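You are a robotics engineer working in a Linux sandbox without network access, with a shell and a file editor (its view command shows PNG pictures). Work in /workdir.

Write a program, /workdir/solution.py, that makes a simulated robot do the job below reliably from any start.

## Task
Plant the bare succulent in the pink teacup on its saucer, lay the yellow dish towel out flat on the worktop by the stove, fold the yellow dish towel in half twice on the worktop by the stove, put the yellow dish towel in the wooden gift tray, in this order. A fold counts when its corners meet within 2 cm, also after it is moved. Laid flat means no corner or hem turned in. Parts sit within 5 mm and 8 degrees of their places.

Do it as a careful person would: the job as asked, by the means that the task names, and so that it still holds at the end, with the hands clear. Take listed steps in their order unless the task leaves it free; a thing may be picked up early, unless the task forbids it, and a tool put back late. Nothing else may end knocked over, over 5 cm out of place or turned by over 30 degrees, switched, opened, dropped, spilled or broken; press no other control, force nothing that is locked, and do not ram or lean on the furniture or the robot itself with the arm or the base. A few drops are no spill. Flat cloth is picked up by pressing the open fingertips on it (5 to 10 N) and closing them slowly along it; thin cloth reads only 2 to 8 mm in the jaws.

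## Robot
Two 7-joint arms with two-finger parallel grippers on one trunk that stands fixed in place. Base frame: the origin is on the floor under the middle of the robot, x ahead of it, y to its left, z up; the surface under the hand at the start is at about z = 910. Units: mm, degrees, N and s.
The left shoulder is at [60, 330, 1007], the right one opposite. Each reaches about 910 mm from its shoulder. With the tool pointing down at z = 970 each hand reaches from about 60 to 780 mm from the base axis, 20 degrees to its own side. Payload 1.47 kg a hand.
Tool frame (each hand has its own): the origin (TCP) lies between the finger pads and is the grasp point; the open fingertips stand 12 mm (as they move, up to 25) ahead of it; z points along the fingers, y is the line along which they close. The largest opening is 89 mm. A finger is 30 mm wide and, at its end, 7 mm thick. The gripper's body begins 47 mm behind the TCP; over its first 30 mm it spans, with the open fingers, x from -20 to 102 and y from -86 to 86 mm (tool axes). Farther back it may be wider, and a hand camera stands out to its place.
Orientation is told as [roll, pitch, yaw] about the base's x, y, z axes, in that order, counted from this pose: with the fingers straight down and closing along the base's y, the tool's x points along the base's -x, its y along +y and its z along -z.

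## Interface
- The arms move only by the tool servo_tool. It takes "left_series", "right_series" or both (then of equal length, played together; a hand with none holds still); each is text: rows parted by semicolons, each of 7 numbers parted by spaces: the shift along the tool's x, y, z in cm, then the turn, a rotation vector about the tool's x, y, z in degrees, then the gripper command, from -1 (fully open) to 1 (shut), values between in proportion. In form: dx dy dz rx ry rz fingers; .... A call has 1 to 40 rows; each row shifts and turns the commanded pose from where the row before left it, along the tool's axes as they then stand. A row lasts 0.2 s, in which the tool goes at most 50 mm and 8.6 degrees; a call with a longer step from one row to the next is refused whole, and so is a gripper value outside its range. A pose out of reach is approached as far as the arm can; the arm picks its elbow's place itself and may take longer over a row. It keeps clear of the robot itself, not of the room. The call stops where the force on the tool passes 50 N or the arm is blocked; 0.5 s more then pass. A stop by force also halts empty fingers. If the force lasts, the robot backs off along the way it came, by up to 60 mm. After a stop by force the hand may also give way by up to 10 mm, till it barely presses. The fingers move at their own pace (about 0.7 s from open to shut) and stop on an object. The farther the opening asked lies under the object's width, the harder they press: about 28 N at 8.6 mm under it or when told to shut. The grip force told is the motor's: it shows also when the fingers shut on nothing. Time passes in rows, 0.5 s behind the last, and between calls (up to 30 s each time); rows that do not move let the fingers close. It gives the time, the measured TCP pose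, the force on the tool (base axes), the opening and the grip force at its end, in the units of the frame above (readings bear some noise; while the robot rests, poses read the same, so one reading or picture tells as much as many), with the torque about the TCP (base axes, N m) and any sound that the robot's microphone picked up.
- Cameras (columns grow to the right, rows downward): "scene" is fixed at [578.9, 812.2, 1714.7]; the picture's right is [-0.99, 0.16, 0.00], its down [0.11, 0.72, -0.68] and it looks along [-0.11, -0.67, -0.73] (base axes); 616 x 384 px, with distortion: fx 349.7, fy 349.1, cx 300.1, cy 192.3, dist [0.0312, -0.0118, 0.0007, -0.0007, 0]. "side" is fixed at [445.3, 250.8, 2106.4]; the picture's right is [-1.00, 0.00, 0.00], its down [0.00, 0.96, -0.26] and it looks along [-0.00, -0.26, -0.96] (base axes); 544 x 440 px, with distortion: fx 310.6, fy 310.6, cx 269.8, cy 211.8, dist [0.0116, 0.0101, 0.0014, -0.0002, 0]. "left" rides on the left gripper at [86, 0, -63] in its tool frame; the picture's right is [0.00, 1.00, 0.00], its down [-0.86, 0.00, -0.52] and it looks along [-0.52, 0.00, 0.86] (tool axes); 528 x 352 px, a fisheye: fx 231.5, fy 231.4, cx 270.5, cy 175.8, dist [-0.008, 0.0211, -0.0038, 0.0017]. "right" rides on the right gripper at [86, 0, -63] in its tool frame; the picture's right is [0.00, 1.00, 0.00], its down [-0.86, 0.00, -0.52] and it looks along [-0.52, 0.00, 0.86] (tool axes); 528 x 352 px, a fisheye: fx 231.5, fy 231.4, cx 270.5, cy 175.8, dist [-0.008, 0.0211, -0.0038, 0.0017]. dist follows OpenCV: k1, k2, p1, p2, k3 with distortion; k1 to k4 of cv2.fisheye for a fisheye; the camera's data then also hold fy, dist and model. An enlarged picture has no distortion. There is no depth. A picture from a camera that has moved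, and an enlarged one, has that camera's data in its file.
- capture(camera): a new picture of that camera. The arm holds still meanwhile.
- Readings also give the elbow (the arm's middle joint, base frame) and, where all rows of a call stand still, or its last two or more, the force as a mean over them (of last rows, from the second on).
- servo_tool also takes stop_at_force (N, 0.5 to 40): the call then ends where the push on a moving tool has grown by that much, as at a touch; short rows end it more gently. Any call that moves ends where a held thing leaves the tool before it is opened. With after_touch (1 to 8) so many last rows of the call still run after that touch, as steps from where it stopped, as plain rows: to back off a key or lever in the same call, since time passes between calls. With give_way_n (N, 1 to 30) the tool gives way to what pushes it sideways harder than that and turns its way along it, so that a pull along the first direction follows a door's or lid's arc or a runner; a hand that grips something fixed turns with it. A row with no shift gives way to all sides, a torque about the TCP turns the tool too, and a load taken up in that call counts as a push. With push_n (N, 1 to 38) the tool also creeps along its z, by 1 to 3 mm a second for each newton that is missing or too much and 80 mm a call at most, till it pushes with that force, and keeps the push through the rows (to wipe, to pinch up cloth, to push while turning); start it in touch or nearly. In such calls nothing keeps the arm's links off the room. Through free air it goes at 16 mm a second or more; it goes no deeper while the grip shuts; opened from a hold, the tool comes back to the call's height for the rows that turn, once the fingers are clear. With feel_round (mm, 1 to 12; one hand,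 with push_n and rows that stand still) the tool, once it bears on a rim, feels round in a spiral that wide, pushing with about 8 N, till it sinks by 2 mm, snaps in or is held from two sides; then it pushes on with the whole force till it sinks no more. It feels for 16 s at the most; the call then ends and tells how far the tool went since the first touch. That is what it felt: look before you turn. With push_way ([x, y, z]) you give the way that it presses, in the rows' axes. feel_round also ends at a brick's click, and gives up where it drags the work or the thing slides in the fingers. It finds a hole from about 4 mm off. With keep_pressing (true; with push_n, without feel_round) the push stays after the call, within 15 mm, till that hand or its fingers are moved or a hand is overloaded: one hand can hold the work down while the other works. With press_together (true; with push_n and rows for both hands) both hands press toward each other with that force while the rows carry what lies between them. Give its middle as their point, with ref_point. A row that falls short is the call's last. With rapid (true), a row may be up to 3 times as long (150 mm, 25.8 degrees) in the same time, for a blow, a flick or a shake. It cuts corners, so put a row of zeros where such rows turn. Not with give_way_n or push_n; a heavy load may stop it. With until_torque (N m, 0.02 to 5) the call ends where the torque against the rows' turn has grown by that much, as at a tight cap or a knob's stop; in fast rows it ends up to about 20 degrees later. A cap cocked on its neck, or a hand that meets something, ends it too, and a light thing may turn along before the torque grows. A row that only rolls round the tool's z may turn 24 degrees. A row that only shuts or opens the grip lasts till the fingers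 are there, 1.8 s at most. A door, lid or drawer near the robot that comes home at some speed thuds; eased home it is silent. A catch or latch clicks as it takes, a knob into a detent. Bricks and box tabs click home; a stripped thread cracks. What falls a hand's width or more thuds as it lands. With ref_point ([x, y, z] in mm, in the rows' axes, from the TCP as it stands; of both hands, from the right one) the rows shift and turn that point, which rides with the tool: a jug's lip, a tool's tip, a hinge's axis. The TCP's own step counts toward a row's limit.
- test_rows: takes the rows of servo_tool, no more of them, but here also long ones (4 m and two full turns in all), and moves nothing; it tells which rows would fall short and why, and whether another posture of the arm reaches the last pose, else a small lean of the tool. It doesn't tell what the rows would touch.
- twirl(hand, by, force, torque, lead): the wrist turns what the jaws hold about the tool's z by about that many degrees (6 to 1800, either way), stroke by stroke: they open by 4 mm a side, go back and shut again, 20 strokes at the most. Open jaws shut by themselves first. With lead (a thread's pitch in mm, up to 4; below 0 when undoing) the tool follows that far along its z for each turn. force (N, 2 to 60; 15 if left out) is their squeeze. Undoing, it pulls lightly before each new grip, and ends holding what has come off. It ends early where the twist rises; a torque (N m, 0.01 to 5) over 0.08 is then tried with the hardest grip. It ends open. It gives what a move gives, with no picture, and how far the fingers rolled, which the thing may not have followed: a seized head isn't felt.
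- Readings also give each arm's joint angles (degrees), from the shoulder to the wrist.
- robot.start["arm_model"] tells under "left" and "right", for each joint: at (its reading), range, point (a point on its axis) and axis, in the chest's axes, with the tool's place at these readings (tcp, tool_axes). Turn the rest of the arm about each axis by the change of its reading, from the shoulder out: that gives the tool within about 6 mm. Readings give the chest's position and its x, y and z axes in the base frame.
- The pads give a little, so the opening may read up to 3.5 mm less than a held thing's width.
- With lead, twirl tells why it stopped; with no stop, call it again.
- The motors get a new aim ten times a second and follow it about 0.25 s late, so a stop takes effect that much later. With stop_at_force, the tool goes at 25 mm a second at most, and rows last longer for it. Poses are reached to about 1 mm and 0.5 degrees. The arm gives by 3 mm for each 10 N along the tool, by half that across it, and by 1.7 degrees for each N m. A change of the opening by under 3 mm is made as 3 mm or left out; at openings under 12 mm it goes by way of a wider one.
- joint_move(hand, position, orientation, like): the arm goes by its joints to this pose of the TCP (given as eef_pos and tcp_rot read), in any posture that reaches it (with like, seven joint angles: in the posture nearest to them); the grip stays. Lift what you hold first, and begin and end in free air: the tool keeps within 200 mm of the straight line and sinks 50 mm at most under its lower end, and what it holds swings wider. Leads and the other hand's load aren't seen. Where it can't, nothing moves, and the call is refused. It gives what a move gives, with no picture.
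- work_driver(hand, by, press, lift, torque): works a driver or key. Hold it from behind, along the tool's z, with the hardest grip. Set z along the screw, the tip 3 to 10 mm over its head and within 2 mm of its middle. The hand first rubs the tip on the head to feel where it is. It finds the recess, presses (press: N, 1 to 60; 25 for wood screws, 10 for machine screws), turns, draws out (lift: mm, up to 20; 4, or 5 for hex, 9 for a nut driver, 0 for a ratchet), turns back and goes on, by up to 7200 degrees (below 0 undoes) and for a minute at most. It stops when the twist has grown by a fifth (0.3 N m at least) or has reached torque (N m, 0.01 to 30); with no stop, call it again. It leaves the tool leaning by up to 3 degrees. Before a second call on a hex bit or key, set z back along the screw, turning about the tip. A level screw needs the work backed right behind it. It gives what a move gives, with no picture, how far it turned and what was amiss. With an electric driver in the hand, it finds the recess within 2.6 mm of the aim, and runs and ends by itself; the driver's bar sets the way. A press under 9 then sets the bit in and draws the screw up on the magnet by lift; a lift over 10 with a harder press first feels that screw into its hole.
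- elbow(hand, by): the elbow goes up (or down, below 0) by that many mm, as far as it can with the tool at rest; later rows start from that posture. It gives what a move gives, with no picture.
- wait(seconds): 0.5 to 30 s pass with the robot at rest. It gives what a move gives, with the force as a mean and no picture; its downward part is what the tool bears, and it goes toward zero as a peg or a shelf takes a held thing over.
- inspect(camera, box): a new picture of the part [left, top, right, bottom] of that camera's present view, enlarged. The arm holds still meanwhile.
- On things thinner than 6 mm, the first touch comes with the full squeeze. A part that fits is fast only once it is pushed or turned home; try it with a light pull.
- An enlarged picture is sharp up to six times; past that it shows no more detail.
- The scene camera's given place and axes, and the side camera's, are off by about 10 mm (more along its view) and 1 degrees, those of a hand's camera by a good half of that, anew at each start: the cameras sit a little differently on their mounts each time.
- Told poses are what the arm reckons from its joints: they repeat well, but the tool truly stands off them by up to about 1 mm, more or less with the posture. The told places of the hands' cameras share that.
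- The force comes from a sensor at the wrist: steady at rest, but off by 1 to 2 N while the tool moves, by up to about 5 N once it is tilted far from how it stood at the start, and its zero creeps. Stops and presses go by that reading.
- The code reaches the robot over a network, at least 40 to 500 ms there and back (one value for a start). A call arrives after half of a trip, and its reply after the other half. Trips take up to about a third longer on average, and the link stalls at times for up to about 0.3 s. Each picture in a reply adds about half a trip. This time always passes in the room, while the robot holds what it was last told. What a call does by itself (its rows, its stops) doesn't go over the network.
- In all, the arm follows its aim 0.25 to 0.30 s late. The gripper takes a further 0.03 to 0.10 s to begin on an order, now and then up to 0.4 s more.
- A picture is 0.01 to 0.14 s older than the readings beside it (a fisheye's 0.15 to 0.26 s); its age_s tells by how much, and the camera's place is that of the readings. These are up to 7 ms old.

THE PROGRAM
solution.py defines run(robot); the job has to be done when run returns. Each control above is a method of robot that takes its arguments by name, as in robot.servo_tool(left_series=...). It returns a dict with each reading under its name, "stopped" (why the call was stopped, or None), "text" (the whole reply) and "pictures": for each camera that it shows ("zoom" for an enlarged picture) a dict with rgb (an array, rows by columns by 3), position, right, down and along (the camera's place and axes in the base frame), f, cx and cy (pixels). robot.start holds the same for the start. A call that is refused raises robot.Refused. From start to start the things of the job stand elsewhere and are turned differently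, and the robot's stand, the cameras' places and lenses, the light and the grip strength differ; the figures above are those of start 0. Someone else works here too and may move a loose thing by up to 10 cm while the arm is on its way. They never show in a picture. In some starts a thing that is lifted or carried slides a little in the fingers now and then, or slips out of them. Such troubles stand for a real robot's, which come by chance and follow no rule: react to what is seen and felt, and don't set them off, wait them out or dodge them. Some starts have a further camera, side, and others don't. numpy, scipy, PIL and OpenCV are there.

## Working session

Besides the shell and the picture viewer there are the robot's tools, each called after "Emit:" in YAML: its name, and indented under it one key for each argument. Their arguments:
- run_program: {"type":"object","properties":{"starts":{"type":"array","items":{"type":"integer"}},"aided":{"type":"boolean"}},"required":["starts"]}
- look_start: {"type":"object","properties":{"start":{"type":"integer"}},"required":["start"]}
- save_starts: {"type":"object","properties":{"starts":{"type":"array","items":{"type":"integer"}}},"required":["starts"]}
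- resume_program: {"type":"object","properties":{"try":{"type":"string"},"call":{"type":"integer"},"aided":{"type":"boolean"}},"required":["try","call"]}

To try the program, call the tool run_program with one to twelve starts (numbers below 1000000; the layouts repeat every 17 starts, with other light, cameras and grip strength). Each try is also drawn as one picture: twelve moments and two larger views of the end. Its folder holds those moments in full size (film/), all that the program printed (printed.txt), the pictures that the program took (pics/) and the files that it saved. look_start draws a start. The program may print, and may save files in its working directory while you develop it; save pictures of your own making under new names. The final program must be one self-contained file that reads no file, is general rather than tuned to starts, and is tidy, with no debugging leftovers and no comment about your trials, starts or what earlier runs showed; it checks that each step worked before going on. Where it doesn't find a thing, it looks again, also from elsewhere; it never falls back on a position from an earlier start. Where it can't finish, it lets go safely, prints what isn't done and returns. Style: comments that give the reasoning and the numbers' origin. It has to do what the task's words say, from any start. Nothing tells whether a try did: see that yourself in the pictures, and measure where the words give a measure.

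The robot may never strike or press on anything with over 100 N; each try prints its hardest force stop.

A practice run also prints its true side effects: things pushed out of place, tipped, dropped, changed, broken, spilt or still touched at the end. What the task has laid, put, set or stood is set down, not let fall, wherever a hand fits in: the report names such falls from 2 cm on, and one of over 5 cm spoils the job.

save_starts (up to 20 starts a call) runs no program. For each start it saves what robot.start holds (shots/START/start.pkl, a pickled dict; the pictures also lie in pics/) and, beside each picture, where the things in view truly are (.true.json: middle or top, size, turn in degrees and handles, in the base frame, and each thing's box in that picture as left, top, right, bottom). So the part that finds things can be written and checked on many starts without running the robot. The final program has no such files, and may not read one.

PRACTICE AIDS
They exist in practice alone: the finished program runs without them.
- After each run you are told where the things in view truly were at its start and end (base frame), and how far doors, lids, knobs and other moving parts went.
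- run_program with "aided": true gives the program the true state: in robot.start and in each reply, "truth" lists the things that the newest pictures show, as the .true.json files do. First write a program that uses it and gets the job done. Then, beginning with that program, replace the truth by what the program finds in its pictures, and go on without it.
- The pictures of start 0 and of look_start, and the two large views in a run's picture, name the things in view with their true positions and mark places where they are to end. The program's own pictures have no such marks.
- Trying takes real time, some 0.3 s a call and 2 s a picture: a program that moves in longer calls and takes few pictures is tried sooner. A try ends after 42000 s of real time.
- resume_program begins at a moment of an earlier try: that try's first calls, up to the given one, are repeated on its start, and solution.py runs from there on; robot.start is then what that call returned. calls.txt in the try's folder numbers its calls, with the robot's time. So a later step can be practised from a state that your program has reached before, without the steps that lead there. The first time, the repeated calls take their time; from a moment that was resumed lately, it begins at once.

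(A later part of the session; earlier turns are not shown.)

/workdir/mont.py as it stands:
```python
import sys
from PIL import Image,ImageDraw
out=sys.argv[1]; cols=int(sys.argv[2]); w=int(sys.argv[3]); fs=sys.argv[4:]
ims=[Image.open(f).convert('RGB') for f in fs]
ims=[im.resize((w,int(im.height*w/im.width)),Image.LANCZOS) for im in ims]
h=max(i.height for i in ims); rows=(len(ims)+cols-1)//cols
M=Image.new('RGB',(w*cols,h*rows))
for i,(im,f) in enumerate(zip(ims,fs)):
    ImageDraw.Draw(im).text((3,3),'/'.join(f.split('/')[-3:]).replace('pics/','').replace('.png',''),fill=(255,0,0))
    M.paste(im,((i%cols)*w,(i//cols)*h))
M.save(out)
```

View /workdir/v/m.png

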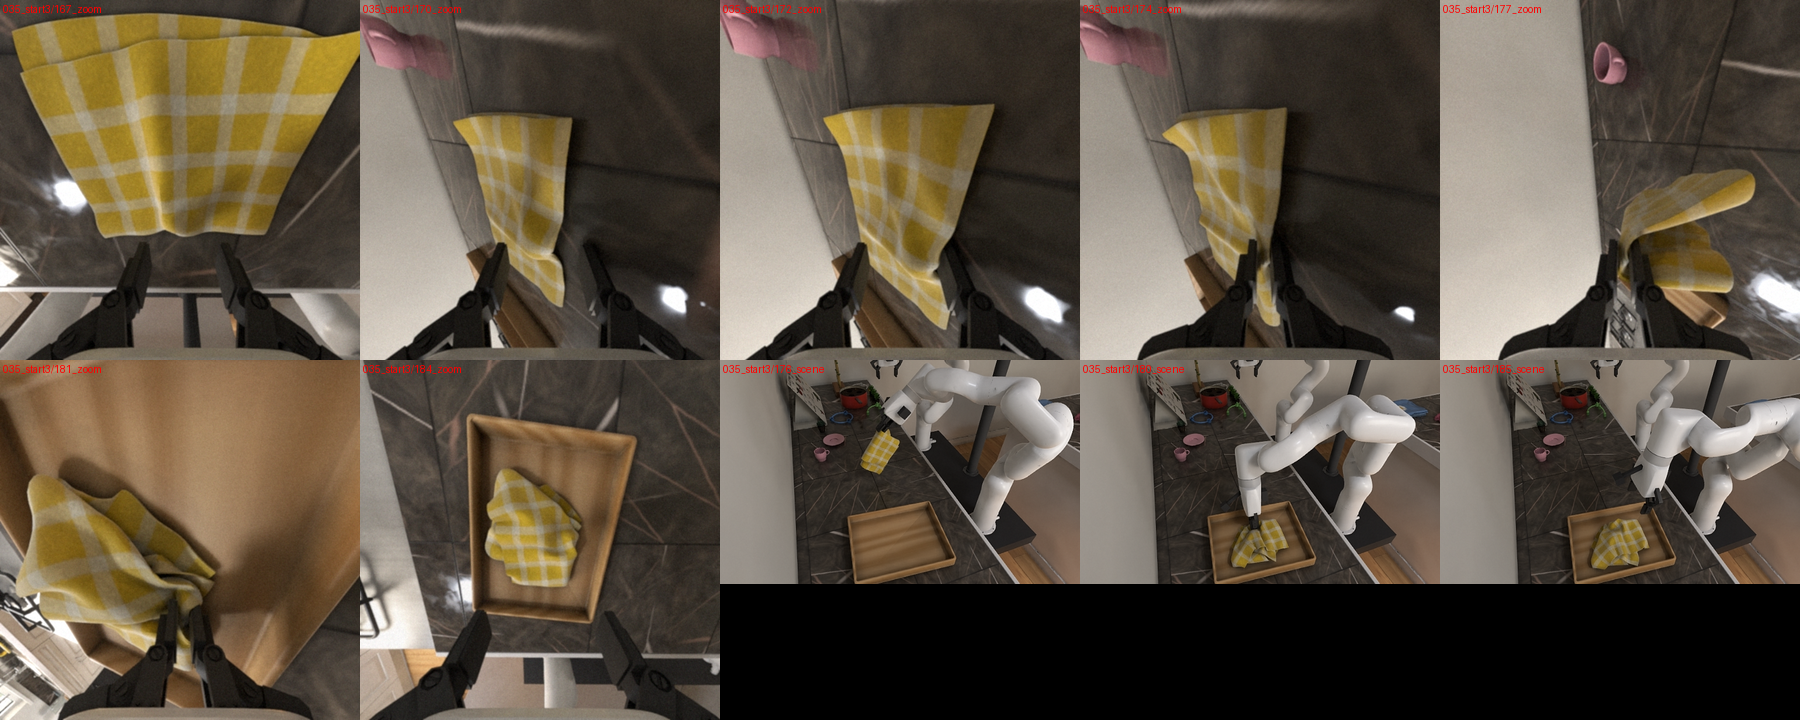

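```bash
cd /workdir && ls && ls src && wc -l src/* && cat mk.sh show.sh && cat src/a_motion.py
```

```text
lay.py
lib.py
mc.py
mk.sh
mont.py
pics
room.py
runs
shots
show.sh
solution.py
src
start0
summ.py
t1.py
t2.py
t3.py
t4.py
t5.py
v
a_motion.py
b_view.py
c_eyes.py
cal3.py
d_cloth.py
e1.py
e10.py
e11.py
e12.py
e13.py
e14.py
e15.py
e16.py
e17.py
e18.py
e19.py
e2.py
e20.py
e21.py
e3.py
e4.py
e5.py
e6.py
e7.py
e8.py
e9.py
f_towel.py
x_debug.py
x_exp.py
xlib.py
y_dev.py
  212 src/a_motion.py
  123 src/b_view.py
   70 src/c_eyes.py
    8 src/cal3.py
   90 src/d_cloth.py
   23 src/e1.py
   34 src/e10.py
   15 src/e11.py
   78 src/e12.py
   22 src/e13.py
   11 src/e14.py
   15 src/e15.py
   15 src/e16.py
   42 src/e17.py
   19 src/e18.py
    2 src/e19.py
   14 src/e2.py
   17 src/e20.py
   14 src/e21.py
   15 src/e3.py
   16 src/e4.py
   19 src/e5.py
   15 src/e6.py
   43 src/e7.py
   17 src/e8.py
   15 src/e9.py
  206 src/f_towel.py
   45 src/x_debug.py
   19 src/x_exp.py
   50 src/xlib.py
   48 src/y_dev.py
 1332 total
cat src/a_motion.py src/b_view.py src/c_eyes.py src/d_cloth.py src/f_towel.py src/x_debug.py src/x_exp.py src/y_dev.py "$@" > solution.py && python3 -c "import ast;ast.parse(open('solution.py').read())"
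# montage of the newest run: n zooms, n scenes, n cloth pictures
r=$(ls -d runs/* | tail -1); echo $r; date
python3 mont.py v/m.png ${4:-3} ${5:-440} $(ls $r/pics/*zoom.png 2>/dev/null | tail -$1) $(ls $r/pics/*scene.png 2>/dev/null | tail -$2) $(ls $r/c*.png 2>/dev/null | tail -$3)
import cv2
import numpy as np
from scipy import ndimage
from scipy.optimize import least_squares
from scipy.spatial.transform import Rotation

HANDS = ("left", "right")
OTHER = {"left": "right", "right": "left"}
SHOULDER = {"left": np.array([60.0, 330.0]), "right": np.array([60.0, -330.0])}
FINGERS_DOWN = np.diag([-1.0, 1.0, -1.0])  # the tool's axes at roll = pitch = yaw = 0
OPEN = 89.0                                # the largest opening, mm
UP = np.array([0.0, 0.0, 1.0])
SIDE = {"left": 1.0, "right": -1.0}        # the sign of y on each hand's own side
INWARD = {"left": 270.0, "right": 90.0}    # the yaw at which the cameras face each other
CRUISE = 1090.0                            # a TCP height that clears all but the far clutter


class Failed(Exception):
    """A step that could not be done; the text says what is missing."""


def unit(v):
    v = np.asarray(v, float)
    return v / max(np.linalg.norm(v), 1e-9)


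def heading(v):
    return float(np.degrees(np.arctan2(v[1], v[0])))


def way(degrees):
    return np.array([np.cos(np.radians(degrees)), np.sin(np.radians(degrees))])


def wrap(degrees):
    return (degrees + 180.0) % 360.0 - 180.0


def at(xy, z):
    return np.array([xy[0], xy[1], z], float)


def dist(a, b):
    return float(np.linalg.norm(np.asarray(a, float) - np.asarray(b, float)))


class Pose:
    """A tool pose with its opening.

    yaw is where the hand's camera faces with the fingers down (the jaws close across that
    way), and is not wrapped, so that it also says which way round the wrist goes. lean is a
    level vector: the fingers swing out toward it by its length in degrees.
    """

    def __init__(self, p, yaw, lean=(0.0, 0.0), width=OPEN):
        self.p, self.yaw = np.array(p, float), float(yaw)
        self.lean, self.width = np.array(lean, float), float(width)

    def but(self, **changes):
        return Pose(**{**vars(self), **changes})

    def shifted(self, by):
        return self.but(p=self.p + by)

    def toward(self, other, share):
        return Pose(**{k: v + (getattr(other, k) - v) * share for k, v in vars(self).items()})

    @property
    def axes(self):
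        swing = Rotation.from_rotvec([self.lean[1], -self.lean[0], 0.0], degrees=True)
        return (swing * Rotation.from_euler("z", self.yaw, degrees=True)).as_matrix() @ FINGERS_DOWN


def wrist_yaw(hand, xy, yaw):
    """The turn of this yaw that the wrist has: its stops lie where the camera faces away
    from the shoulder, so it covers the one full turn from that heading on."""
    out = heading(np.asarray(xy[:2]) - SHOULDER[hand])
    return out + (yaw - out) % 360.0


def wrist_room(hand, xy, yaw):
    """Degrees between this yaw and the wrist's stops."""
    return abs(wrap(yaw - heading(np.asarray(xy[:2]) - SHOULDER[hand])))


def stretch(hand, pose):
    """How far the wrist's bend would lie from the shoulder. By the arm's model the bend is
    247 mm behind the TCP and 76 mm beside the tool's axis, and the straight arm spans 649 mm."""
    z = pose.axes[:, 2]
    back = pose.p - 247 * z - at(SHOULDER[hand], 1007)
    return float(np.hypot(back @ z, np.linalg.norm(np.cross(back, z)) - 76))


def in_reach(hand, pose, toward=None):
    """The pose with the least lean that brings it well within reach. The lean is along the
    tool's x unless a heading is given, so that both fingertips stay level."""
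    for degrees in range(0, 81, 2):
        for side in (way(pose.yaw), -way(pose.yaw)) if toward is None else (way(toward),):
            leaned = pose.but(lean=pose.lean + degrees * side)
            if stretch(hand, leaned) < 628:
                return leaned
    return pose


def raised(hand, pose):
    """A high pose within reach: the fingers lean away from the shoulder as far as it takes."""
    return in_reach(hand, pose, heading(pose.p[:2] - SHOULDER[hand]))


def parked(hand):
    return Pose((270, SIDE[hand] * 400, 1200), INWARD[hand])


class Arms:
    """Turns poses in the base frame into rows, and keeps the newest readings."""

    def __init__(self, robot):
        self.robot, self.now = robot, robot.start
        self.aim = {}
        for hand in HANDS:
            held = self.now[hand + "_grip_force"] > 5
            self.aim[hand] = self.measured(hand, 0.0 if held else self.opening(hand))

    def call(self, name, **arguments):
        reply = getattr(self.robot, name)(**arguments)
        if "left_eef_pos" in reply:
            self.now = reply
        return reply

    def axes(self, hand):
        turn = Rotation.from_euler("xyz", self.now[hand + "_tcp_rot"], degrees=True)
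        return turn.as_matrix() @ FINGERS_DOWN

    def place(self, hand):
        return np.array(self.now[hand + "_eef_pos"], float)

    def opening(self, hand):
        return float(self.now[hand + "_gripper_width"])

    def force(self, hand):
        return np.array(self.now[hand + "_wrist_force"], float)

    def measured(self, hand, width):
        axes, p = self.axes(hand), self.place(hand)
        lean = unit(axes[:2, 2]) * np.degrees(np.arccos(np.clip(-axes[2, 2], -1, 1)))
        turn = Pose(p, 0, lean).axes.T @ axes
        yaw = -heading(turn[:2, 0])
        # The last joint reads zero with the camera facing the shoulder; it settles the turn.
        last = self.now[hand + "_joint angles"][6] * (1 if hand == "left" else -1)
        rough = heading(p[:2] - SHOULDER[hand]) + 180 + last
        return Pose(p, rough + wrap(yaw - rough), lean, width)

    def plan(self, goals, speed, turn_rate, least_rows):
        """Poses row by row through the goals, the hands in step."""
        track = {hand: [self.aim[hand]] for hand in goals}
        for leg in zip(*goals.values()):
            rows = least_rows
            for hand, goal in zip(goals, leg):
                start = track[hand][-1]
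                turn = abs(goal.yaw - start.yaw) + dist(goal.lean, start.lean)
                rows = max(rows, dist(goal.p, start.p) / (0.2 * speed), turn / (0.2 * turn_rate))
            rows = int(np.ceil(rows - 0.005))
            for hand, goal in zip(goals, leg):
                start = track[hand][-1]
                track[hand] += [start.toward(goal, (i + 1) / rows) for i in range(rows)]
        return track

    @staticmethod
    def series(poses):
        rows = []
        for a, b in zip(poses, poses[1:]):
            shift = a.axes.T @ (b.p - a.p) / 10
            turn = Rotation.from_matrix(a.axes.T @ b.axes).as_rotvec(degrees=True)
            grip = np.clip(1 - 2 * b.width / OPEN, -1, 1)
            rows.append(" ".join(f"{v:.4f}" for v in (*shift, *turn, grip)))
        return "; ".join(rows)

    def move(self, goals, speed=230.0, turn_rate=42.0, least_rows=1, **options):
        """Moves the hands through their goals ({hand: pose or list of poses}); True if all
        arrived. The default paces are just under a row's limits of 50 mm and 8.6 degrees."""
        goals = {h: g if isinstance(g, list) else [g] for h, g in goals.items()}
        track = self.plan(goals, speed, turn_rate, least_rows)
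        rows = len(next(iter(track.values()))) - 1
        for first in range(0, rows, 40):
            part = {hand: poses[first:first + 41] for hand, poses in track.items()}
            reply = self.call("servo_tool", **options,
                              **{h + "_series": self.series(p) for h, p in part.items()})
            arrived = not reply["stopped"]
            for hand, poses in part.items():
                real = self.measured(hand, poses[-1].width)
                arrived &= dist(real.p, poses[-1].p) < 8 or "push_n" in options
                # Rows count from the commanded pose, from which a loaded arm stands off.
                loaded = np.linalg.norm(self.force(hand)) > 3 and not options
                self.aim[hand] = poses[-1] if arrived and loaded else real
            if not arrived:
                return False
        return True

    def travel(self, goals):
        """Goes to the goals ({hand: pose}) up, across and down, never low over the things."""
        legs = {}
        for hand, goal in goals.items():
            start = self.aim[hand]
            level = max(CRUISE, min(start.p[2], goal.p[2]))
            legs[hand] = [raised(hand, pose.but(p=at(pose.p, max(pose.p[2], level))))
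                          for pose in (start, goal)] + [goal]
        return self.move(legs, least_rows=0)

    def touch(self, hand, depth, force=3.0, speed=25.0):
        """Lowers the hand till it meets something; False if nothing came within the depth."""
        self.move({hand: self.aim[hand].shifted(-depth * UP)}, speed, stop_at_force=force)
        return bool(self.now["stopped"])
```

```bash
cd /workdir && cat src/b_view.py src/c_eyes.py src/d_cloth.py
```

```text
TABLE = 910.0                  # the worktop's height, from the task's description
FRONT, WALL = 198.0, 822.0     # its front edge and the wall behind it, as x


class Sheet:
    """A grid on which pictures are laid out: rows along x, columns along y, or along z if it
    stands upright."""

    def __init__(self, low, high, step, upright=False):
        self.low, self.step, self.upright = np.array(low, float), step, upright
        self.shape = tuple(np.round((np.array(high) - self.low) / step).astype(int) + 1)
        self.xy = self.point(np.moveaxis(np.indices(self.shape), 0, -1))

    @classmethod
    def around(cls, centre, half, step):
        return cls(np.asarray(centre[:2]) - half, np.asarray(centre[:2]) + half, step)

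    def point(self, cell):
        return self.low + np.asarray(cell) * self.step

    def read(self, layer, xy):
        """The layer's values at these points; zero off the grid."""
        cells = np.moveaxis((np.asarray(xy) - self.low) / self.step, -1, 0)
        flat = ndimage.map_coordinates(layer.astype(np.float32), cells.reshape(2, -1), order=1)
        return flat.reshape(cells.shape[1:])


class View:
    """A hand camera's picture with its pose. mount holds the camera's shift (mm) and turn
    (degrees) on the hand, in its own axes, against the place that the robot tells."""

    def __init__(self, hand, picture, mount):
        self.hand, self.picture, self.rgb = hand, picture, np.asarray(picture["rgb"])
        told = np.array([picture[k] for k in ("right", "down", "along")], float).T
        self.axes = told @ Rotation.from_rotvec(mount[3:], degrees=True).as_matrix()
        self.eye = np.array(picture["position"], float) + told @ mount[:3]
        self.focal = np.array([picture["f"], picture.get("fy", picture["f"])], float)
        self.middle = np.array([picture["cx"], picture["cy"]], float)

    def pixel(self, points):
        """Where the points lie in the picture, and whether they show there."""
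        local = (np.asarray(points, float) - self.eye) @ self.axes
        across = np.maximum(np.linalg.norm(local[..., :2], axis=-1, keepdims=True), 1e-9)
        angle = np.arctan2(across, local[..., 2:])
        if self.picture.get("model") == "fisheye":
            radius = angle * np.polyval([*self.picture["dist"][::-1], 1.0], angle ** 2)
        else:
            radius = np.tan(np.minimum(angle, 1.5))
        side = local[..., :2] / across
        uv = self.middle + self.focal * radius * side
        inside = (uv >= 1).all(-1) & (uv <= np.array(self.rgb.shape[1::-1]) - 2).all(-1)
        # The lens goes dark from 1.08 rad out; the fingertips begin 0.15 rad under its axis.
        return uv, inside & (angle[..., 0] < 1.05) & ((angle * side)[..., 1] < 0.13)

    def lay_out(self, sheet, level=TABLE):
        """The picture as seen square on to the sheet, true for what lies at that level."""
        points = np.dstack([sheet.xy, np.full(sheet.shape, level)])
        uv, seen = self.pixel(points[..., [0, 2, 1]] if sheet.upright else points)
        return cv2.remap(self.rgb, uv.astype(np.float32), None, cv2.INTER_LINEAR), seen


def grain_matches(views, sheet):
    """Pairs of places at which two views put the same patch of the worktop's grain."""
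    half, search = 16, 11  # cells of 2 mm: 64 mm patches, and twice the mounts' stated error
    grains = []
    for view in views:
        rgb, seen = view.lay_out(sheet)
        grey = np.log(rgb.mean(2, dtype=np.float32) + 10)
        # Only the dark top itself lies at a known height: not its glare, nor what stands on it.
        level = cv2.GaussianBlur(grey, (0, 0), 3)
        seen &= (level < np.median(level[seen]) + 0.5) & (vividness(rgb) < 0.3)
        clear = ndimage.minimum_filter(seen, 2 * half + 5, mode="constant")
        grains.append((cv2.GaussianBlur(grey, (0, 0), 0.8) - level, clear))
    found, edge = [], half + search
    for i, j in zip(*np.triu_indices(len(views), 1)):
        (one, clear), (two, clear_too) = grains[i], grains[j]
        spots = np.argwhere((clear & clear_too)[edge:-edge:half, edge:-edge:half]) * half + edge
        for r, c in spots:
            score = cv2.matchTemplate(two[r - edge:r + edge + 1, c - edge:c + edge + 1],
                                      one[r - half:r + half + 1, c - half:c + half + 1],
                                      cv2.TM_CCOEFF_NORMED)
            y, x = np.unravel_index(score.argmax(), score.shape)
            if score[y, x] > 0.55 and 0 < min(y, x) and max(y, x) < 2 * search:
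                slope = np.array(np.gradient(score[y - 1:y + 2, x - 1:x + 2]))[:, 1, 1]
                bend = np.array([np.diff(score[y - 1:y + 2, x], 2), np.diff(score[y, x - 1:x + 2], 2)])
                shift = np.array([y, x]) - search - slope / np.minimum(bend[:, 0], -1e-6)
                found.append((i, j, *sheet.point((r, c)), *sheet.point(shift + (r, c))))
    return np.array(found).reshape(-1, 6)


def vividness(rgb):
    smooth = cv2.GaussianBlur(rgb.astype(np.float32), (0, 0), 1.5)
    return np.ptp(smooth, axis=2) / (smooth.max(2) + 40)


def calibrate(views):
    """The cameras' mounts that make these views, taken with differently turned wrists, agree
    on the worktop's grain. The stated error of some 5 mm would miss the saucer's well."""
    sheet = Sheet((FRONT, -700), (WALL, 700), 2.0)
    mounts = np.zeros(12)

    def remounted(values):
        return [View(v.hand, v.picture, values.reshape(2, 6)[HANDS.index(v.hand)]) for v in views]

    for _ in range(2):
        current = remounted(mounts)
        matches = grain_matches(current, sheet)
        which = matches[:, :2].astype(int)
        points = np.dstack([matches[:, 2:].reshape(-1, 2, 2), np.full(which.shape, TABLE)])
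        eyes, axes = np.array([v.eye for v in current]), np.array([v.axes for v in current])
        rays = np.einsum("nkij,nki->nkj", axes[which], points - eyes[which])

        def misses(values):
            trial = remounted(values)
            eye = np.array([v.eye for v in trial])[which]
            ray = np.einsum("nkij,nkj->nki", np.array([v.axes for v in trial])[which], rays)
            hit = eye + ray * (TABLE - eye[..., 2:]) / ray[..., 2:]
            return np.r_[(hit[:, 0, :2] - hit[:, 1, :2]).ravel(), values / np.tile([6, 6, 6, .6, .6, .6], 2)]

        mounts = least_squares(misses, mounts, loss="cauchy", f_scale=1.0).x
    return dict(zip(HANDS, mounts.reshape(2, 6)))


CAMERA = np.array([86.0, 0.0, -63.0])    # a hand's camera in its tool frame
SIGHT = np.array([-0.26, 0.0, 0.966])    # the middle of its free view, clear of the fingertips


def vantage(hand, target, yaw, height):
    """A pose whose camera looks at the target from this far above it: straight down if the
    arm reaches, else from as little toward the shoulder as it takes."""
    for pull in range(0, 600, 10):
        eye = target + at(pull * unit(SHOULDER[hand] - target[:2]), height)
        pose = Pose(eye, yaw)
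        for _ in range(8):
            pose.lean += np.degrees(unit(target - eye) - pose.axes @ SIGHT)[:2]
        pose.p = eye - pose.axes @ CAMERA
        if stretch(hand, pose) < 620:
            break
    return pose.but(yaw=wrist_yaw(hand, pose.p, yaw))


class Eyes:
    """The hands' cameras, with their mounts and colour casts as measured on the worktop."""

    def __init__(self, arms):
        self.arms = arms
        self.mount = {hand: np.zeros(6) for hand in HANDS}
        self.cast = {}

    def snap(self, hand):
        picture = self.arms.call("capture", camera=hand)["pictures"][hand]
        return View(hand, picture, self.mount[hand])

    def close_up(self, hand, target, radius):
        """An enlarged picture of what lies within this radius of the target."""
        wide = self.snap(hand)
        uv, _ = wide.pixel(target)
        half = max(30, wide.focal[0] * np.arctan2(radius, dist(target, wide.eye)))
        size = np.array(wide.rgb.shape[1::-1])
        uv = np.clip(uv, 30, size - 30)
        box = np.r_[np.maximum(uv - half, 0), np.minimum(uv + half, size)]
        reply = self.arms.call("inspect", camera=hand, box=[int(v) for v in box])
        return View(hand, reply["pictures"]["zoom"], self.mount[hand])

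    def survey(self):
        """Three views from each hand, a quarter turn apart, which settle the mounts and show
        the whole worktop."""
        views = []
        for x, y, z, turn, lean in ((400, 330, 1270, 0, (0, 0)), (500, 250, 1240, 90, (12, 0)),
                                    (420, 270, 1230, 180, (0, 0))):
            self.arms.move({hand: Pose((x, SIDE[hand] * y, z), INWARD[hand] - SIDE[hand] * turn, lean)
                            for hand in HANDS})
            self.arms.call("wait", seconds=0.5)
            views += [self.snap(hand) for hand in HANDS]
        self.mount = calibrate(views)
        views = [View(view.hand, view.picture, self.mount[view.hand]) for view in views]
        sheet = Sheet((FRONT + 10, -500), (WALL - 10, 500), 4.0)
        for hand in HANDS:
            laid = [view.lay_out(sheet) for view in views if view.hand == hand]
            tone = np.log(np.vstack([rgb[seen] for rgb, seen in laid]) + 4.0)
            bare = tone[:, 1] < np.median(tone[:, 1])  # the darker half is worktop
            self.cast[hand] = np.median(tone[bare] - tone[bare, 1:2], axis=0)
        return views

    def tones(self, view, sheet, level=TABLE):
        """Layers of log brightness, red over green, and green over blue, with where they were
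        seen. The colours count from the worktop's, which takes out light and camera."""
        rgb, seen = view.lay_out(sheet, level)
        tone = np.log(cv2.GaussianBlur(rgb.astype(np.float32), (0, 0), 0.8) + 4) - self.cast[view.hand]
        red, green, blue = np.moveaxis(tone.astype(np.float32), -1, 0)
        return green, red - green, green - blue, seen


def gap_to(mask, step):
    """Each cell's distance from the mask, mm."""
    return cv2.distanceTransform((~mask).astype(np.uint8), cv2.DIST_L2, cv2.DIST_MASK_PRECISE) * step


def closed(mask, radius, step):
    return gap_to(gap_to(mask, step) > radius, step) > radius - step


def largest(mask):
    labels, count = ndimage.label(mask)
    return labels == 1 + np.argmax(np.bincount(labels.ravel(), minlength=2)[1:]) if count else mask


def outline(mask, sheet):
    """The mask's outer edge, anticlockwise from above, a point every 2 mm."""
    contours, _ = cv2.findContours(mask.astype(np.uint8), cv2.RETR_EXTERNAL, cv2.CHAIN_APPROX_NONE)
    ring = sheet.point(max(contours, key=len)[:, 0, ::-1])
    ring = ndimage.gaussian_filter1d(ring, 1.0, axis=0, mode="wrap")
    if cv2.contourArea(ring.astype(np.float32), True) < 0:
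        ring = ring[::-1]
    ring = np.vstack([ring, ring[:1]])
    run = np.r_[0, np.cumsum(np.linalg.norm(np.diff(ring, axis=0), axis=1))]
    return np.array([np.interp(np.arange(0, run[-1], 2.0), run, v) for v in ring.T]).T


class Tip:
    """A pointed place of the towel's outline. Its two hems leave it along the headings
    hems[0] and hems[1]; the cloth lies anticlockwise from the first."""

    def __init__(self, xy, hems):
        self.xy, self.hems = np.array(xy, float), tuple(hems)
        self.angle = (hems[1] - hems[0]) % 360
        self.inward = hems[0] + self.angle / 2


class Cloth:
    """The towel's outline in one view, laid out on a sheet at the given level."""

    def __init__(self, eyes, view, sheet, level=TABLE + 2):
        self.sheet, self.view, self.level, step = sheet, view, level, sheet.step
        light, red, yellow, self.seen = eyes.tones(view, sheet, level)
        # The checks measure about 1 in green over blue and 0.1 in red over green; the tray's
        # wood has 0.25 and 0.13.
        checks = self.seen & (yellow - 2 * red > 0.3) & (yellow > 0.45) & (red > -0.15)
        checks = ndimage.binary_opening(checks, iterations=max(1, round(1.5 / step)))
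        # The bands between them, and along some hems, are 14 mm wide, no darker than the
        # checks, less red than wood and warmer than glare; the worktop is half as bright.
        blur = lambda layer: cv2.GaussianBlur(layer.astype(np.float32), (0, 0), 12 / step)
        shade = blur(light * checks) / np.maximum(blur(checks), 1e-6)
        bright = light > np.maximum(shade, np.sum(light * checks) / max(checks.sum(), 1) - 0.15) - 0.3
        bands = bright & (yellow - 3 * red > 0.03) & (yellow + red > -0.13)
        body = bands & (gap_to(checks, step) < 24) | closed(checks, 9, step)
        body = ndimage.binary_opening(body & self.seen, iterations=max(1, round(1.5 / step)))
        self.mask = ndimage.binary_fill_holes(largest(closed(body, 4, step)))
        self.area = self.mask.sum() * step ** 2
        self.yellow, self.light = yellow, light
        self.ring = outline(self.mask, sheet) if self.area > 400 else np.zeros((0, 2))

    def tips(self):
        """The outline's corners of under 130 degrees that lie well inside the view."""
        ring, found = self.ring, []
        if len(ring) < 60:
            return found
        ahead, behind = np.roll(ring, -14, 0) - ring, np.roll(ring, 14, 0) - ring
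        angle = np.degrees(np.arctan2(*behind.T[::-1]) - np.arctan2(*ahead.T[::-1])) % 360
        clear = self.sheet.read(gap_to(~np.pad(self.seen[1:-1, 1:-1], 1), self.sheet.step), ring) > 5
        for i in np.flatnonzero((angle == ndimage.minimum_filter1d(angle, 21, mode="wrap"))
                                & (angle < 130) & clear):
            lines = []
            for sign in (1, -1):
                arm = ring[(i + sign * np.arange(3, 26)) % len(ring)]
                along = np.linalg.svd(arm - arm.mean(0))[2][0]
                lines.append((arm.mean(0), along * np.sign(along @ (arm[-1] - arm[0]))))
            (p, u), (q, v) = lines
            meet = p + u * np.linalg.lstsq(np.c_[u, -v], q - p, rcond=None)[0][0]
            found.append(Tip(meet if dist(meet, ring[i]) < 8 else ring[i], (heading(u), heading(v))))
        return found

    def weave(self, xy, radius):
        """The heading of the pattern's bands round a place (to a quarter turn), and how well
        they agree, from 0 to 1."""
        near = np.linalg.norm(self.sheet.xy - xy, axis=-1) < radius
        near &= gap_to(~self.mask, self.sheet.step) > 4
        gx, gy = np.gradient(cv2.GaussianBlur(self.yellow, (0, 0), 1.5 / self.sheet.step))
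        slope = (gx + 1j * gy)[near]
        total = np.sum(slope ** 4 / (np.abs(slope) ** 2 + 1e-12))
        return float(np.degrees(np.angle(total)) / 4), abs(total) / (np.sum(np.abs(slope) ** 2) + 1e-12)
```

```bash
cd /workdir && cat src/f_towel.py src/x_debug.py src/y_dev.py src/cal3.py
```

```text
LONG, SHORT = 480.0, 320.0  # the towel's sides


    """The towel is not as this step needs it; it is let go and looked at anew."""


def tips_ahead(width):
    """How far the fingertips stand ahead of the TCP at this opening (the fingers swing on
    links); felt by touching the worktop."""
    return np.interp(width, [0, 20, 40, 50, 60, 76, 89], [24.3, 24.8, 23.6, 22.5, 20.7, 16.7, 11.8])


class Pinch:
    """Where and how the jaws gather the cloth. steady is the level direction toward the
    finger that is to stay in place, so that the rest of the towel is not dragged along."""

    def __init__(self, xy, yaw, width, inward, steady=(0.0, 0.0), lean=(0.0, 0.0)):
        self.xy, self.yaw, self.width, self.lean = np.array(xy, float), yaw, width, lean
        self.inward, self.steady = inward, np.array(steady, float)

    @classmethod
    def across(cls, tip, depth=18.0, width=46.0):
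        """Closes across the tip: it takes up least cloth, but some tips only buckle downward."""
        return cls(tip.xy + depth * way(tip.inward), tip.inward, width, tip.inward)

    @classmethod
    def along(cls, tip, hem):
        """Closes along a hem, from just outside the corner to 60 mm in, the fingers' 30 mm
        wholly on the cloth: that raises a pleat at any corner."""
        u, normal = way(tip.hems[hem]), tip.hems[hem] + (-90 if hem else 90)
        return cls(tip.xy + 25 * u + 15 * way(normal), normal, 70.0, tip.inward, u)


class Towel:
    """Handles the towel in the free strip of the worktop whose middle is at y = middle."""

    def __init__(self, arms, eyes, middle):
        self.arms, self.eyes, self.middle = arms, eyes, middle
        self.held = {}  # per holding hand: the corner's inward heading, counted from the yaw

    def look(self, hand, xy, half, height, yaw=None):
        target = at(xy, TABLE)
        self.arms.travel({hand: vantage(hand, target, INWARD[hand] if yaw is None else yaw, height)})
        view = self.eyes.snap(hand) if half > 150 else self.eyes.close_up(hand, target, half)
        return Cloth(self.eyes, view, Sheet.around(xy, half, 1.0))

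    def carry(self, goals, **options):
        """A move that ends the step if a hand loses the cloth or cannot get there."""
        goals = {hand: [raised(hand, pose) for pose in poses] for hand, poses in goals.items()}
        arrived = self.arms.move(goals, **options)
        # A pleat reads 2 mm and more in the jaws, a single layer a little over 1.
        if any(self.arms.opening(hand) < 0.7 for hand in self.held):
            raise Again("the towel slipped out")
        if not arrived and not ("stop_at_force" in options and self.arms.now["stopped"]):
            raise Again(self.arms.now["stopped"] or "a pose was out of reach")

    def pinch(self, pinches, press=2.2, steps=7, lift=35):
        """Pinches the cloth up ({hand: Pinch}) and lifts it a little; True if all hands hold."""
        arms, above = self.arms, {}
        for hand, pinch in pinches.items():
            yaw = pinch.yaw + (180 if wrist_room(hand, pinch.xy, pinch.yaw) < 20 else 0)
            pose = in_reach(hand, Pose(at(pinch.xy, TABLE + 25), wrist_yaw(hand, pinch.xy, yaw),
                                       pinch.lean, pinch.width))
            above[hand] = pose.shifted(-tips_ahead(pinch.width) * pose.axes[:, 2])
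        arms.travel(above)
        for hand in pinches:
            arms.touch(hand, 35)
        # The arm gives 3 mm for 10 N, so 2.2 mm below the touch presses with about 7 N.
        closing = {hand: [arms.aim[hand].but(width=w).shifted(
            at(pinch.steady * (pinch.width - w) / 2, tips_ahead(w) - tips_ahead(pinch.width) - press))
            for w in pinch.width * np.r_[1, np.linspace(1, 0, steps)]] for hand, pinch in pinches.items()}
        arms.move(closing)
        arms.move({hand: arms.aim[hand].but(width=0).shifted(lift * UP) for hand in pinches})
        for hand, pinch in pinches.items():
            if arms.opening(hand) > 1.7:
                self.held[hand] = wrap(pinch.inward - arms.aim[hand].yaw)
        return all(hand in self.held for hand in pinches)

    def release(self, *hands, width=60.0):
        for hand in hands:
            self.held.pop(hand, None)
        self.arms.move({hand: self.arms.aim[hand].but(width=width) for hand in hands}, least_rows=2)

    def take_tip(self, hand, near, styles):
        """Looks closely at the tip near that place and pinches it, in each style in turn."""
        for style in styles:
            cloth = self.look(hand, near, 100, 200)
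            tips = [tip for tip in cloth.tips() if dist(tip.xy, near) < 60]
            if not tips:
                break
            tip = min(tips, key=lambda tip: dist(tip.xy, near))
            if self.pinch({hand: style(tip)}):
                return tip
            self.release(hand)
            near = tip.xy
        raise Again("a corner could not be pinched")

    def take_heap(self, xy):
        """One hand takes the place that sticks out farthest, which is at or near a corner."""
        hand = "left" if xy[1] > -160 else "right"
        self.arms.travel({OTHER[hand]: parked(OTHER[hand])})
        cloth = self.look(hand, xy, 260, 340, 180)
        centre = cloth.sheet.xy[cloth.mask].mean(0)
        tip = max(cloth.tips(), key=lambda tip: dist(tip.xy, centre) - 0.3 * tip.angle
                  - 0.3 * dist(tip.xy, SHOULDER[hand]))
        self.take_tip(hand, tip.xy, [Pinch.across, lambda tip: Pinch.across(tip, 30, 80)])
        self.held[hand] = 0.0  # a bunched grip has no way that it must face
        return hand

    def facing(self, hand, xy, inward):
        """The yaw that points the held corner's cloth this way, as far as the wrist allows."""
        out = heading(np.asarray(xy[:2]) - SHOULDER[hand])
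        return float(np.clip(180 + wrap(inward - self.held[hand] - 180), out + 20, out + 340))

    def trail(self, holder):
        """Hangs the towel from one hand and drags its lowest corner out flat on the worktop;
        gives that corner's place and the length that hung."""
        arms, taker, side = self.arms, OTHER[holder], SIDE[holder]
        start, end = self.middle - side * 180, self.middle + side * 270
        hold = Pose((370, start, 1480), self.facing(holder, (370, start), INWARD[holder]), width=0)
        watch = Pose((330, start - side * 260, 1150), INWARD[taker], (0, side * 60))
        watch.p[1] = np.clip(watch.p[1], -520, 520)
        up = arms.aim[holder].but(p=at(arms.aim[holder].p, 1300), lean=(0, 0))
        self.carry({holder: [up, hold], taker: [parked(taker), watch]})
        hanging = Cloth(self.eyes, self.eyes.snap(taker), Sheet((120, 880), (620, 1450), 2.0, True), start)
        if not len(hanging.ring):
            raise Again("the towel does not hang from the hand")
        length = hold.p[2] - hanging.ring[:, 1].min()
        # Going down more slowly than along, the tip trails instead of folding under.
        low = TABLE + length - 190
        path = ((370, start, min(hold.p[2], low + 210)), (385, start + 0.6 * (end - start), low), (400, end, low))
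        self.carry({holder: [hold.but(p=p) for p in path]})
        cloth = self.look(taker, (385, end - side * 260), 260, 330)
        if not len(cloth.ring):
            raise Again("the towel's tip is not in view")
        return cloth.ring[np.argmax(np.linalg.norm(cloth.ring - (400, end), axis=1))], length

    def abreast(self, x, z, span, facing=0.0, lean=0.0):
        """Both hands side by side over the strip. Each corner points at the other hand, turned
        by facing toward the robot."""
        poses = {}
        for hand in HANDS:
            xy = (x, self.middle + SIDE[hand] * span / 2)
            yaw = self.facing(hand, xy, INWARD[hand] - SIDE[hand] * facing)
            poses[hand] = in_reach(hand, Pose(at(xy, z), yaw, (lean, 0), 0), 0.0)
        return poses

    def through(self, *stations, **options):
        self.carry({hand: [poses[hand] for poses in stations] for hand in HANDS}, **options)

    def tauten(self, x, z, least, most, facing=0.0):
        """Draws the hands apart till the cloth pulls; gives how far apart they are then."""
        self.through(self.abreast(x, z, least, facing))
        self.through(self.abreast(x, z, most, facing), stop_at_force=2.5)
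        return dist(self.arms.place("left"), self.arms.place("right"))

    def take_diagonal(self, xy):
        """Hand over hand to two opposite corners: whatever the towel hangs by, its lowest point
        is a corner, and from a corner it is the opposite one."""
        holder = self.take_heap(xy)
        for turn in range(4):
            taker = OTHER[holder]
            tip, length = self.trail(holder)
            hem = 0 if taker == "right" else 1  # the one that keeps the wrist from its stops
            square = lambda tip: 72 < tip.angle < 108
            tip = self.take_tip(taker, tip, [lambda tip: Pinch.along(tip, hem) if square(tip) else Pinch.across(tip),
                                             lambda tip: Pinch.along(tip, 1 - hem)])
            span = self.tauten(470, 1250, length - 160, 590)
            print("  length", round(length), "span", round(span), "angle", round(tip.angle))
            if span > 450 and square(tip):
                return taker, span
            self.through(self.abreast(470, 1250, span - 100))
            self.release(holder)
            holder = taker
        raise Again("two opposite corners were not found")

    def take_short_edge(self, keeper, span):
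        """Lays the towel down doubled along its diagonal. The free corners then stick out as two
        tips, and the one nearer to a hand shares a short edge with it."""
        taker, side = OTHER[keeper], SIDE[keeper]
        self.through(self.abreast(510, 1170, span - 4), self.abreast(260, 960, span - 4))
        self.release(taker)
        kept = self.arms.place(keeper)[:2]
        cloth = self.look(taker, (420, self.middle + side * 40), 260, 330)
        tips = [tip for tip in cloth.tips() if tip.xy[0] > 350 and 200 < dist(tip.xy, kept) < 345]
        if not tips:
            raise Again("the doubled towel shows no corner")
        tip = max(tips, key=lambda tip: side * tip.xy[1])
        short = 0 if side > 0 else 1
        self.take_tip(taker, tip.xy, [lambda tip: Pinch.along(tip, short)] * 2)

    def spread(self):
        """Lifts the short edge, lets the far hem hang past the worktop's front and draws the
        towel back up over that edge, which smooths it."""
        arms = self.arms
        self.through({hand: arms.aim[hand].shifted(120 * UP) for hand in HANDS})
        span = self.tauten(400, 1430, 180, 330, 45) - 4
        print("  span", round(span)); cap('scene'); towel_truth('hang')
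        self.through(self.abreast(175, 1410, span, 45, 30), self.abreast(160, 1310, span, 45, 10),
                     self.abreast(330, 1170, span, 45), self.abreast(560, 1000, span, 45),
                     self.abreast(680, 945, span, 45), speed=180)
        self.release(*HANDS, width=70)
        arms.travel({hand: parked(hand) for hand in HANDS})

import time, pickle
np.set_printoptions(precision=1, suppress=True, linewidth=200)
TRUTH = {}
_call = Arms.call
NCALL=[0]; VERB=[True]
def _dbg_call(self, name, **a):
    t = time.time()
    r = _call(self, name, **a)
    NCALL[0]+=1
    for th in r.get('truth', []) or []: TRUTH[th['name']] = th
    if name == "servo_tool" and VERB[0]:
        hs = [h for h in HANDS if h + '_series' in a]
        s = ''
        for h in hs:
            m = self.measured(h, 0)
            s += f" {h[0]}:{m.p} y{m.yaw:.0f} l{m.lean.round()} F{self.force(h)} w{self.opening(h)} g{r[h+'_grip_force']:.0f} j7 {r[h+'_joint angles'][6]:.0f} el{r[h+'_elbow'][2]:.0f}"
        extra = [l for l in r['text'].split('\n') if not (l.split(':')[0] in r)]
        print(f"#{NCALL[0]} t{r['clock']} rt{time.time()-t:.0f}", s, (r['stopped'] or '')[:90], ' | '.join(extra)[:200] if not r['stopped'] else '')
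    return r
Arms.call = _dbg_call
def truth_init(robot):
    for th in robot.start.get('truth', []) or []: TRUTH[th['name']] = th
def towel_truth(tag=''):
    t = TRUTH.get('yellow dish towel')
    if t is None: return None
    C = np.array(t['own_corners'])
    print('  TOWEL', tag, C.astype(int).tolist(), 'open', t['lies_open'], 'top', t['top_z'], 'sides', [int(dist(C[i], C[(i+1) % 4])) for i in range(4)], 'diag', int(dist(C[0],C[2])), int(dist(C[1],C[3])))
    return C
_move = Arms.move
def _dbg_move(self, goals, *args, **kw):
    ok = _move(self, goals, *args, **kw)
    if not ok and not self.now['stopped']:
        g = {h: [v[-1] if isinstance(v, list) else v] for h, v in goals.items()}
        tr = self.plan(g, 230, 42, 1)
        try:
            r = self.robot.test_rows(**{h + '_series': self.series(p[:41]) for h, p in tr.items()})
            NCALL[0] += 1
            print('  SHORT of', {h: (v[0].p, v[0].yaw) for h, v in g.items()}, r['text'][:400], 'elbows', self.now['left_elbow'], self.now['right_elbow'])
        except Exception as e: print('  SHORT', e)
        if STRICT[0]: raise SystemError('short')
    if not ok and STRICT[0] and 'left the tool' in (self.now['stopped'] or ''): raise SystemError('slip')
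    return ok
STRICT = [False]
Arms.move = _dbg_move

import os
from PIL import Image
KEEP=[]
_eyes_snap, _eyes_close = Eyes.snap, Eyes.close_up
SAVED=[0]
def save_cloth(c, view, tag, marks=()):
    rgb,_=view.lay_out(c.sheet, c.level); im=np.ascontiguousarray(np.clip(rgb*1.1,0,255).astype(np.uint8))
    im[~c.seen]//=3
    f=lambda p: tuple(int(round(v)) for v in ((np.array(p[:2])-c.sheet.low)/c.sheet.step)[::-1])
    for p in c.ring[::3]: cv2.circle(im,f(p),0,(255,0,0),-1)
    for t in c.tips():
        for h in t.hems: cv2.line(im,f(t.xy),f(t.xy+25*way(h)),(0,0,255),1)
    if 'yellow dish towel' in TRUTH:
        for i,p in enumerate(TRUTH['yellow dish towel']['own_corners']):
            if c.sheet.upright: p=[p[0],p[2]]
            cv2.circle(im,f(p),4,(0,255,255),1); cv2.putText(im,str(i),f(np.array(p[:2])+[0,8]),0,.5,(0,255,255))
    for m in marks: cv2.circle(im,f(m),3,(255,0,255),-1)
    if c.sheet.upright: im=np.rot90(im)
    SAVED[0]+=1
    Image.fromarray(im).save(f'c{int(A[0].now["clock"]):04d}_{SAVED[0]:02d}_{tag}.png')
    KEEP.append((tag,view.hand,view.picture,c.sheet.low,c.sheet.shape,c.sheet.step,dict(TRUTH),c.sheet.upright,c.level))
    pickle.dump((KEEP,E[0].mount,E[0].cast),open('views.pkl','wb'))
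A=[None]; E=[None]
_cloth_init=Cloth.__init__
def _dbg_cloth(self,eyes,view,sheet,level=TABLE+2):
    _cloth_init(self,eyes,view,sheet,level)
    import sys
    f=sys._getframe(1); name=f.f_code.co_name
    if name=='look': name=f.f_back.f_code.co_name
    save_cloth(self,view,name.replace('take_','')+('U' if sheet.upright else ''))
Cloth.__init__=_dbg_cloth
_pinch=Towel.pinch
def _dbg_pinch(self,pinches,*r,**k):
    t=a.now['clock']; ok=_pinch(self,pinches,*r,**k)
    print(f'  PINCH t{t:.0f}+{a.now["clock"]-t:.0f} #{NCALL[0]}',*[f"{h[0]} {np.round(p.xy)} y{a.aim[h].yaw:.0f} w{p.width:.0f}>{a.opening(h)} g{a.now[h+'_grip_force']:.0f}" for h,p in pinches.items()],ok)
    return ok
Towel.pinch=_dbg_pinch
def begin(robot,survey=True):
    global eyes,tw
    setup(robot); VERB[0]=False; STRICT[0]=False; A[0]=a; eyes=E[0]=Eyes(a)
    if survey: eyes.survey()
    else:
        import builtins
        eyes.mount,eyes.cast=CAL
    if 'tray' not in TRUTH: cap('scene')
    tr=TRUTH['tray']; u=way(tr['yaw']); ymin=tr['top'][1]-abs(u[1])*125-abs(u[0])*160
    tw=Towel(a,eyes,min(ymin-200,100)); print('cy',round(tw.middle))
CAL=({'left': np.array([-2.09, -4.084, -5.76, -0.039, 0.127, -0.545]), 'right': np.array([0.214, 1.408, 1.404, -0.565, -0.712, 0.562])},{'left': np.array([0.113, 0.0, -0.131]), 'right': np.array([0.134, 0.0, -0.158])})
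def side_look(h, xy, frm, d=170, z=70):
    # a low view of a place from the heading frm
    eye=at(np.array(xy)+d*way(frm),TABLE+z+90)
    P=Pose(eye,frm+180)
    for _ in range(12): P.lean+=np.degrees(unit(at(xy,TABLE)-eye)-P.axes@SIGHT)[:2]
    P.p=eye-P.axes@CAMERA; P.yaw=wrist_yaw(h,P.p,P.yaw)
    a.travel({h:P}); return eyes.close_up(h,at(xy,TABLE+10),110)
```

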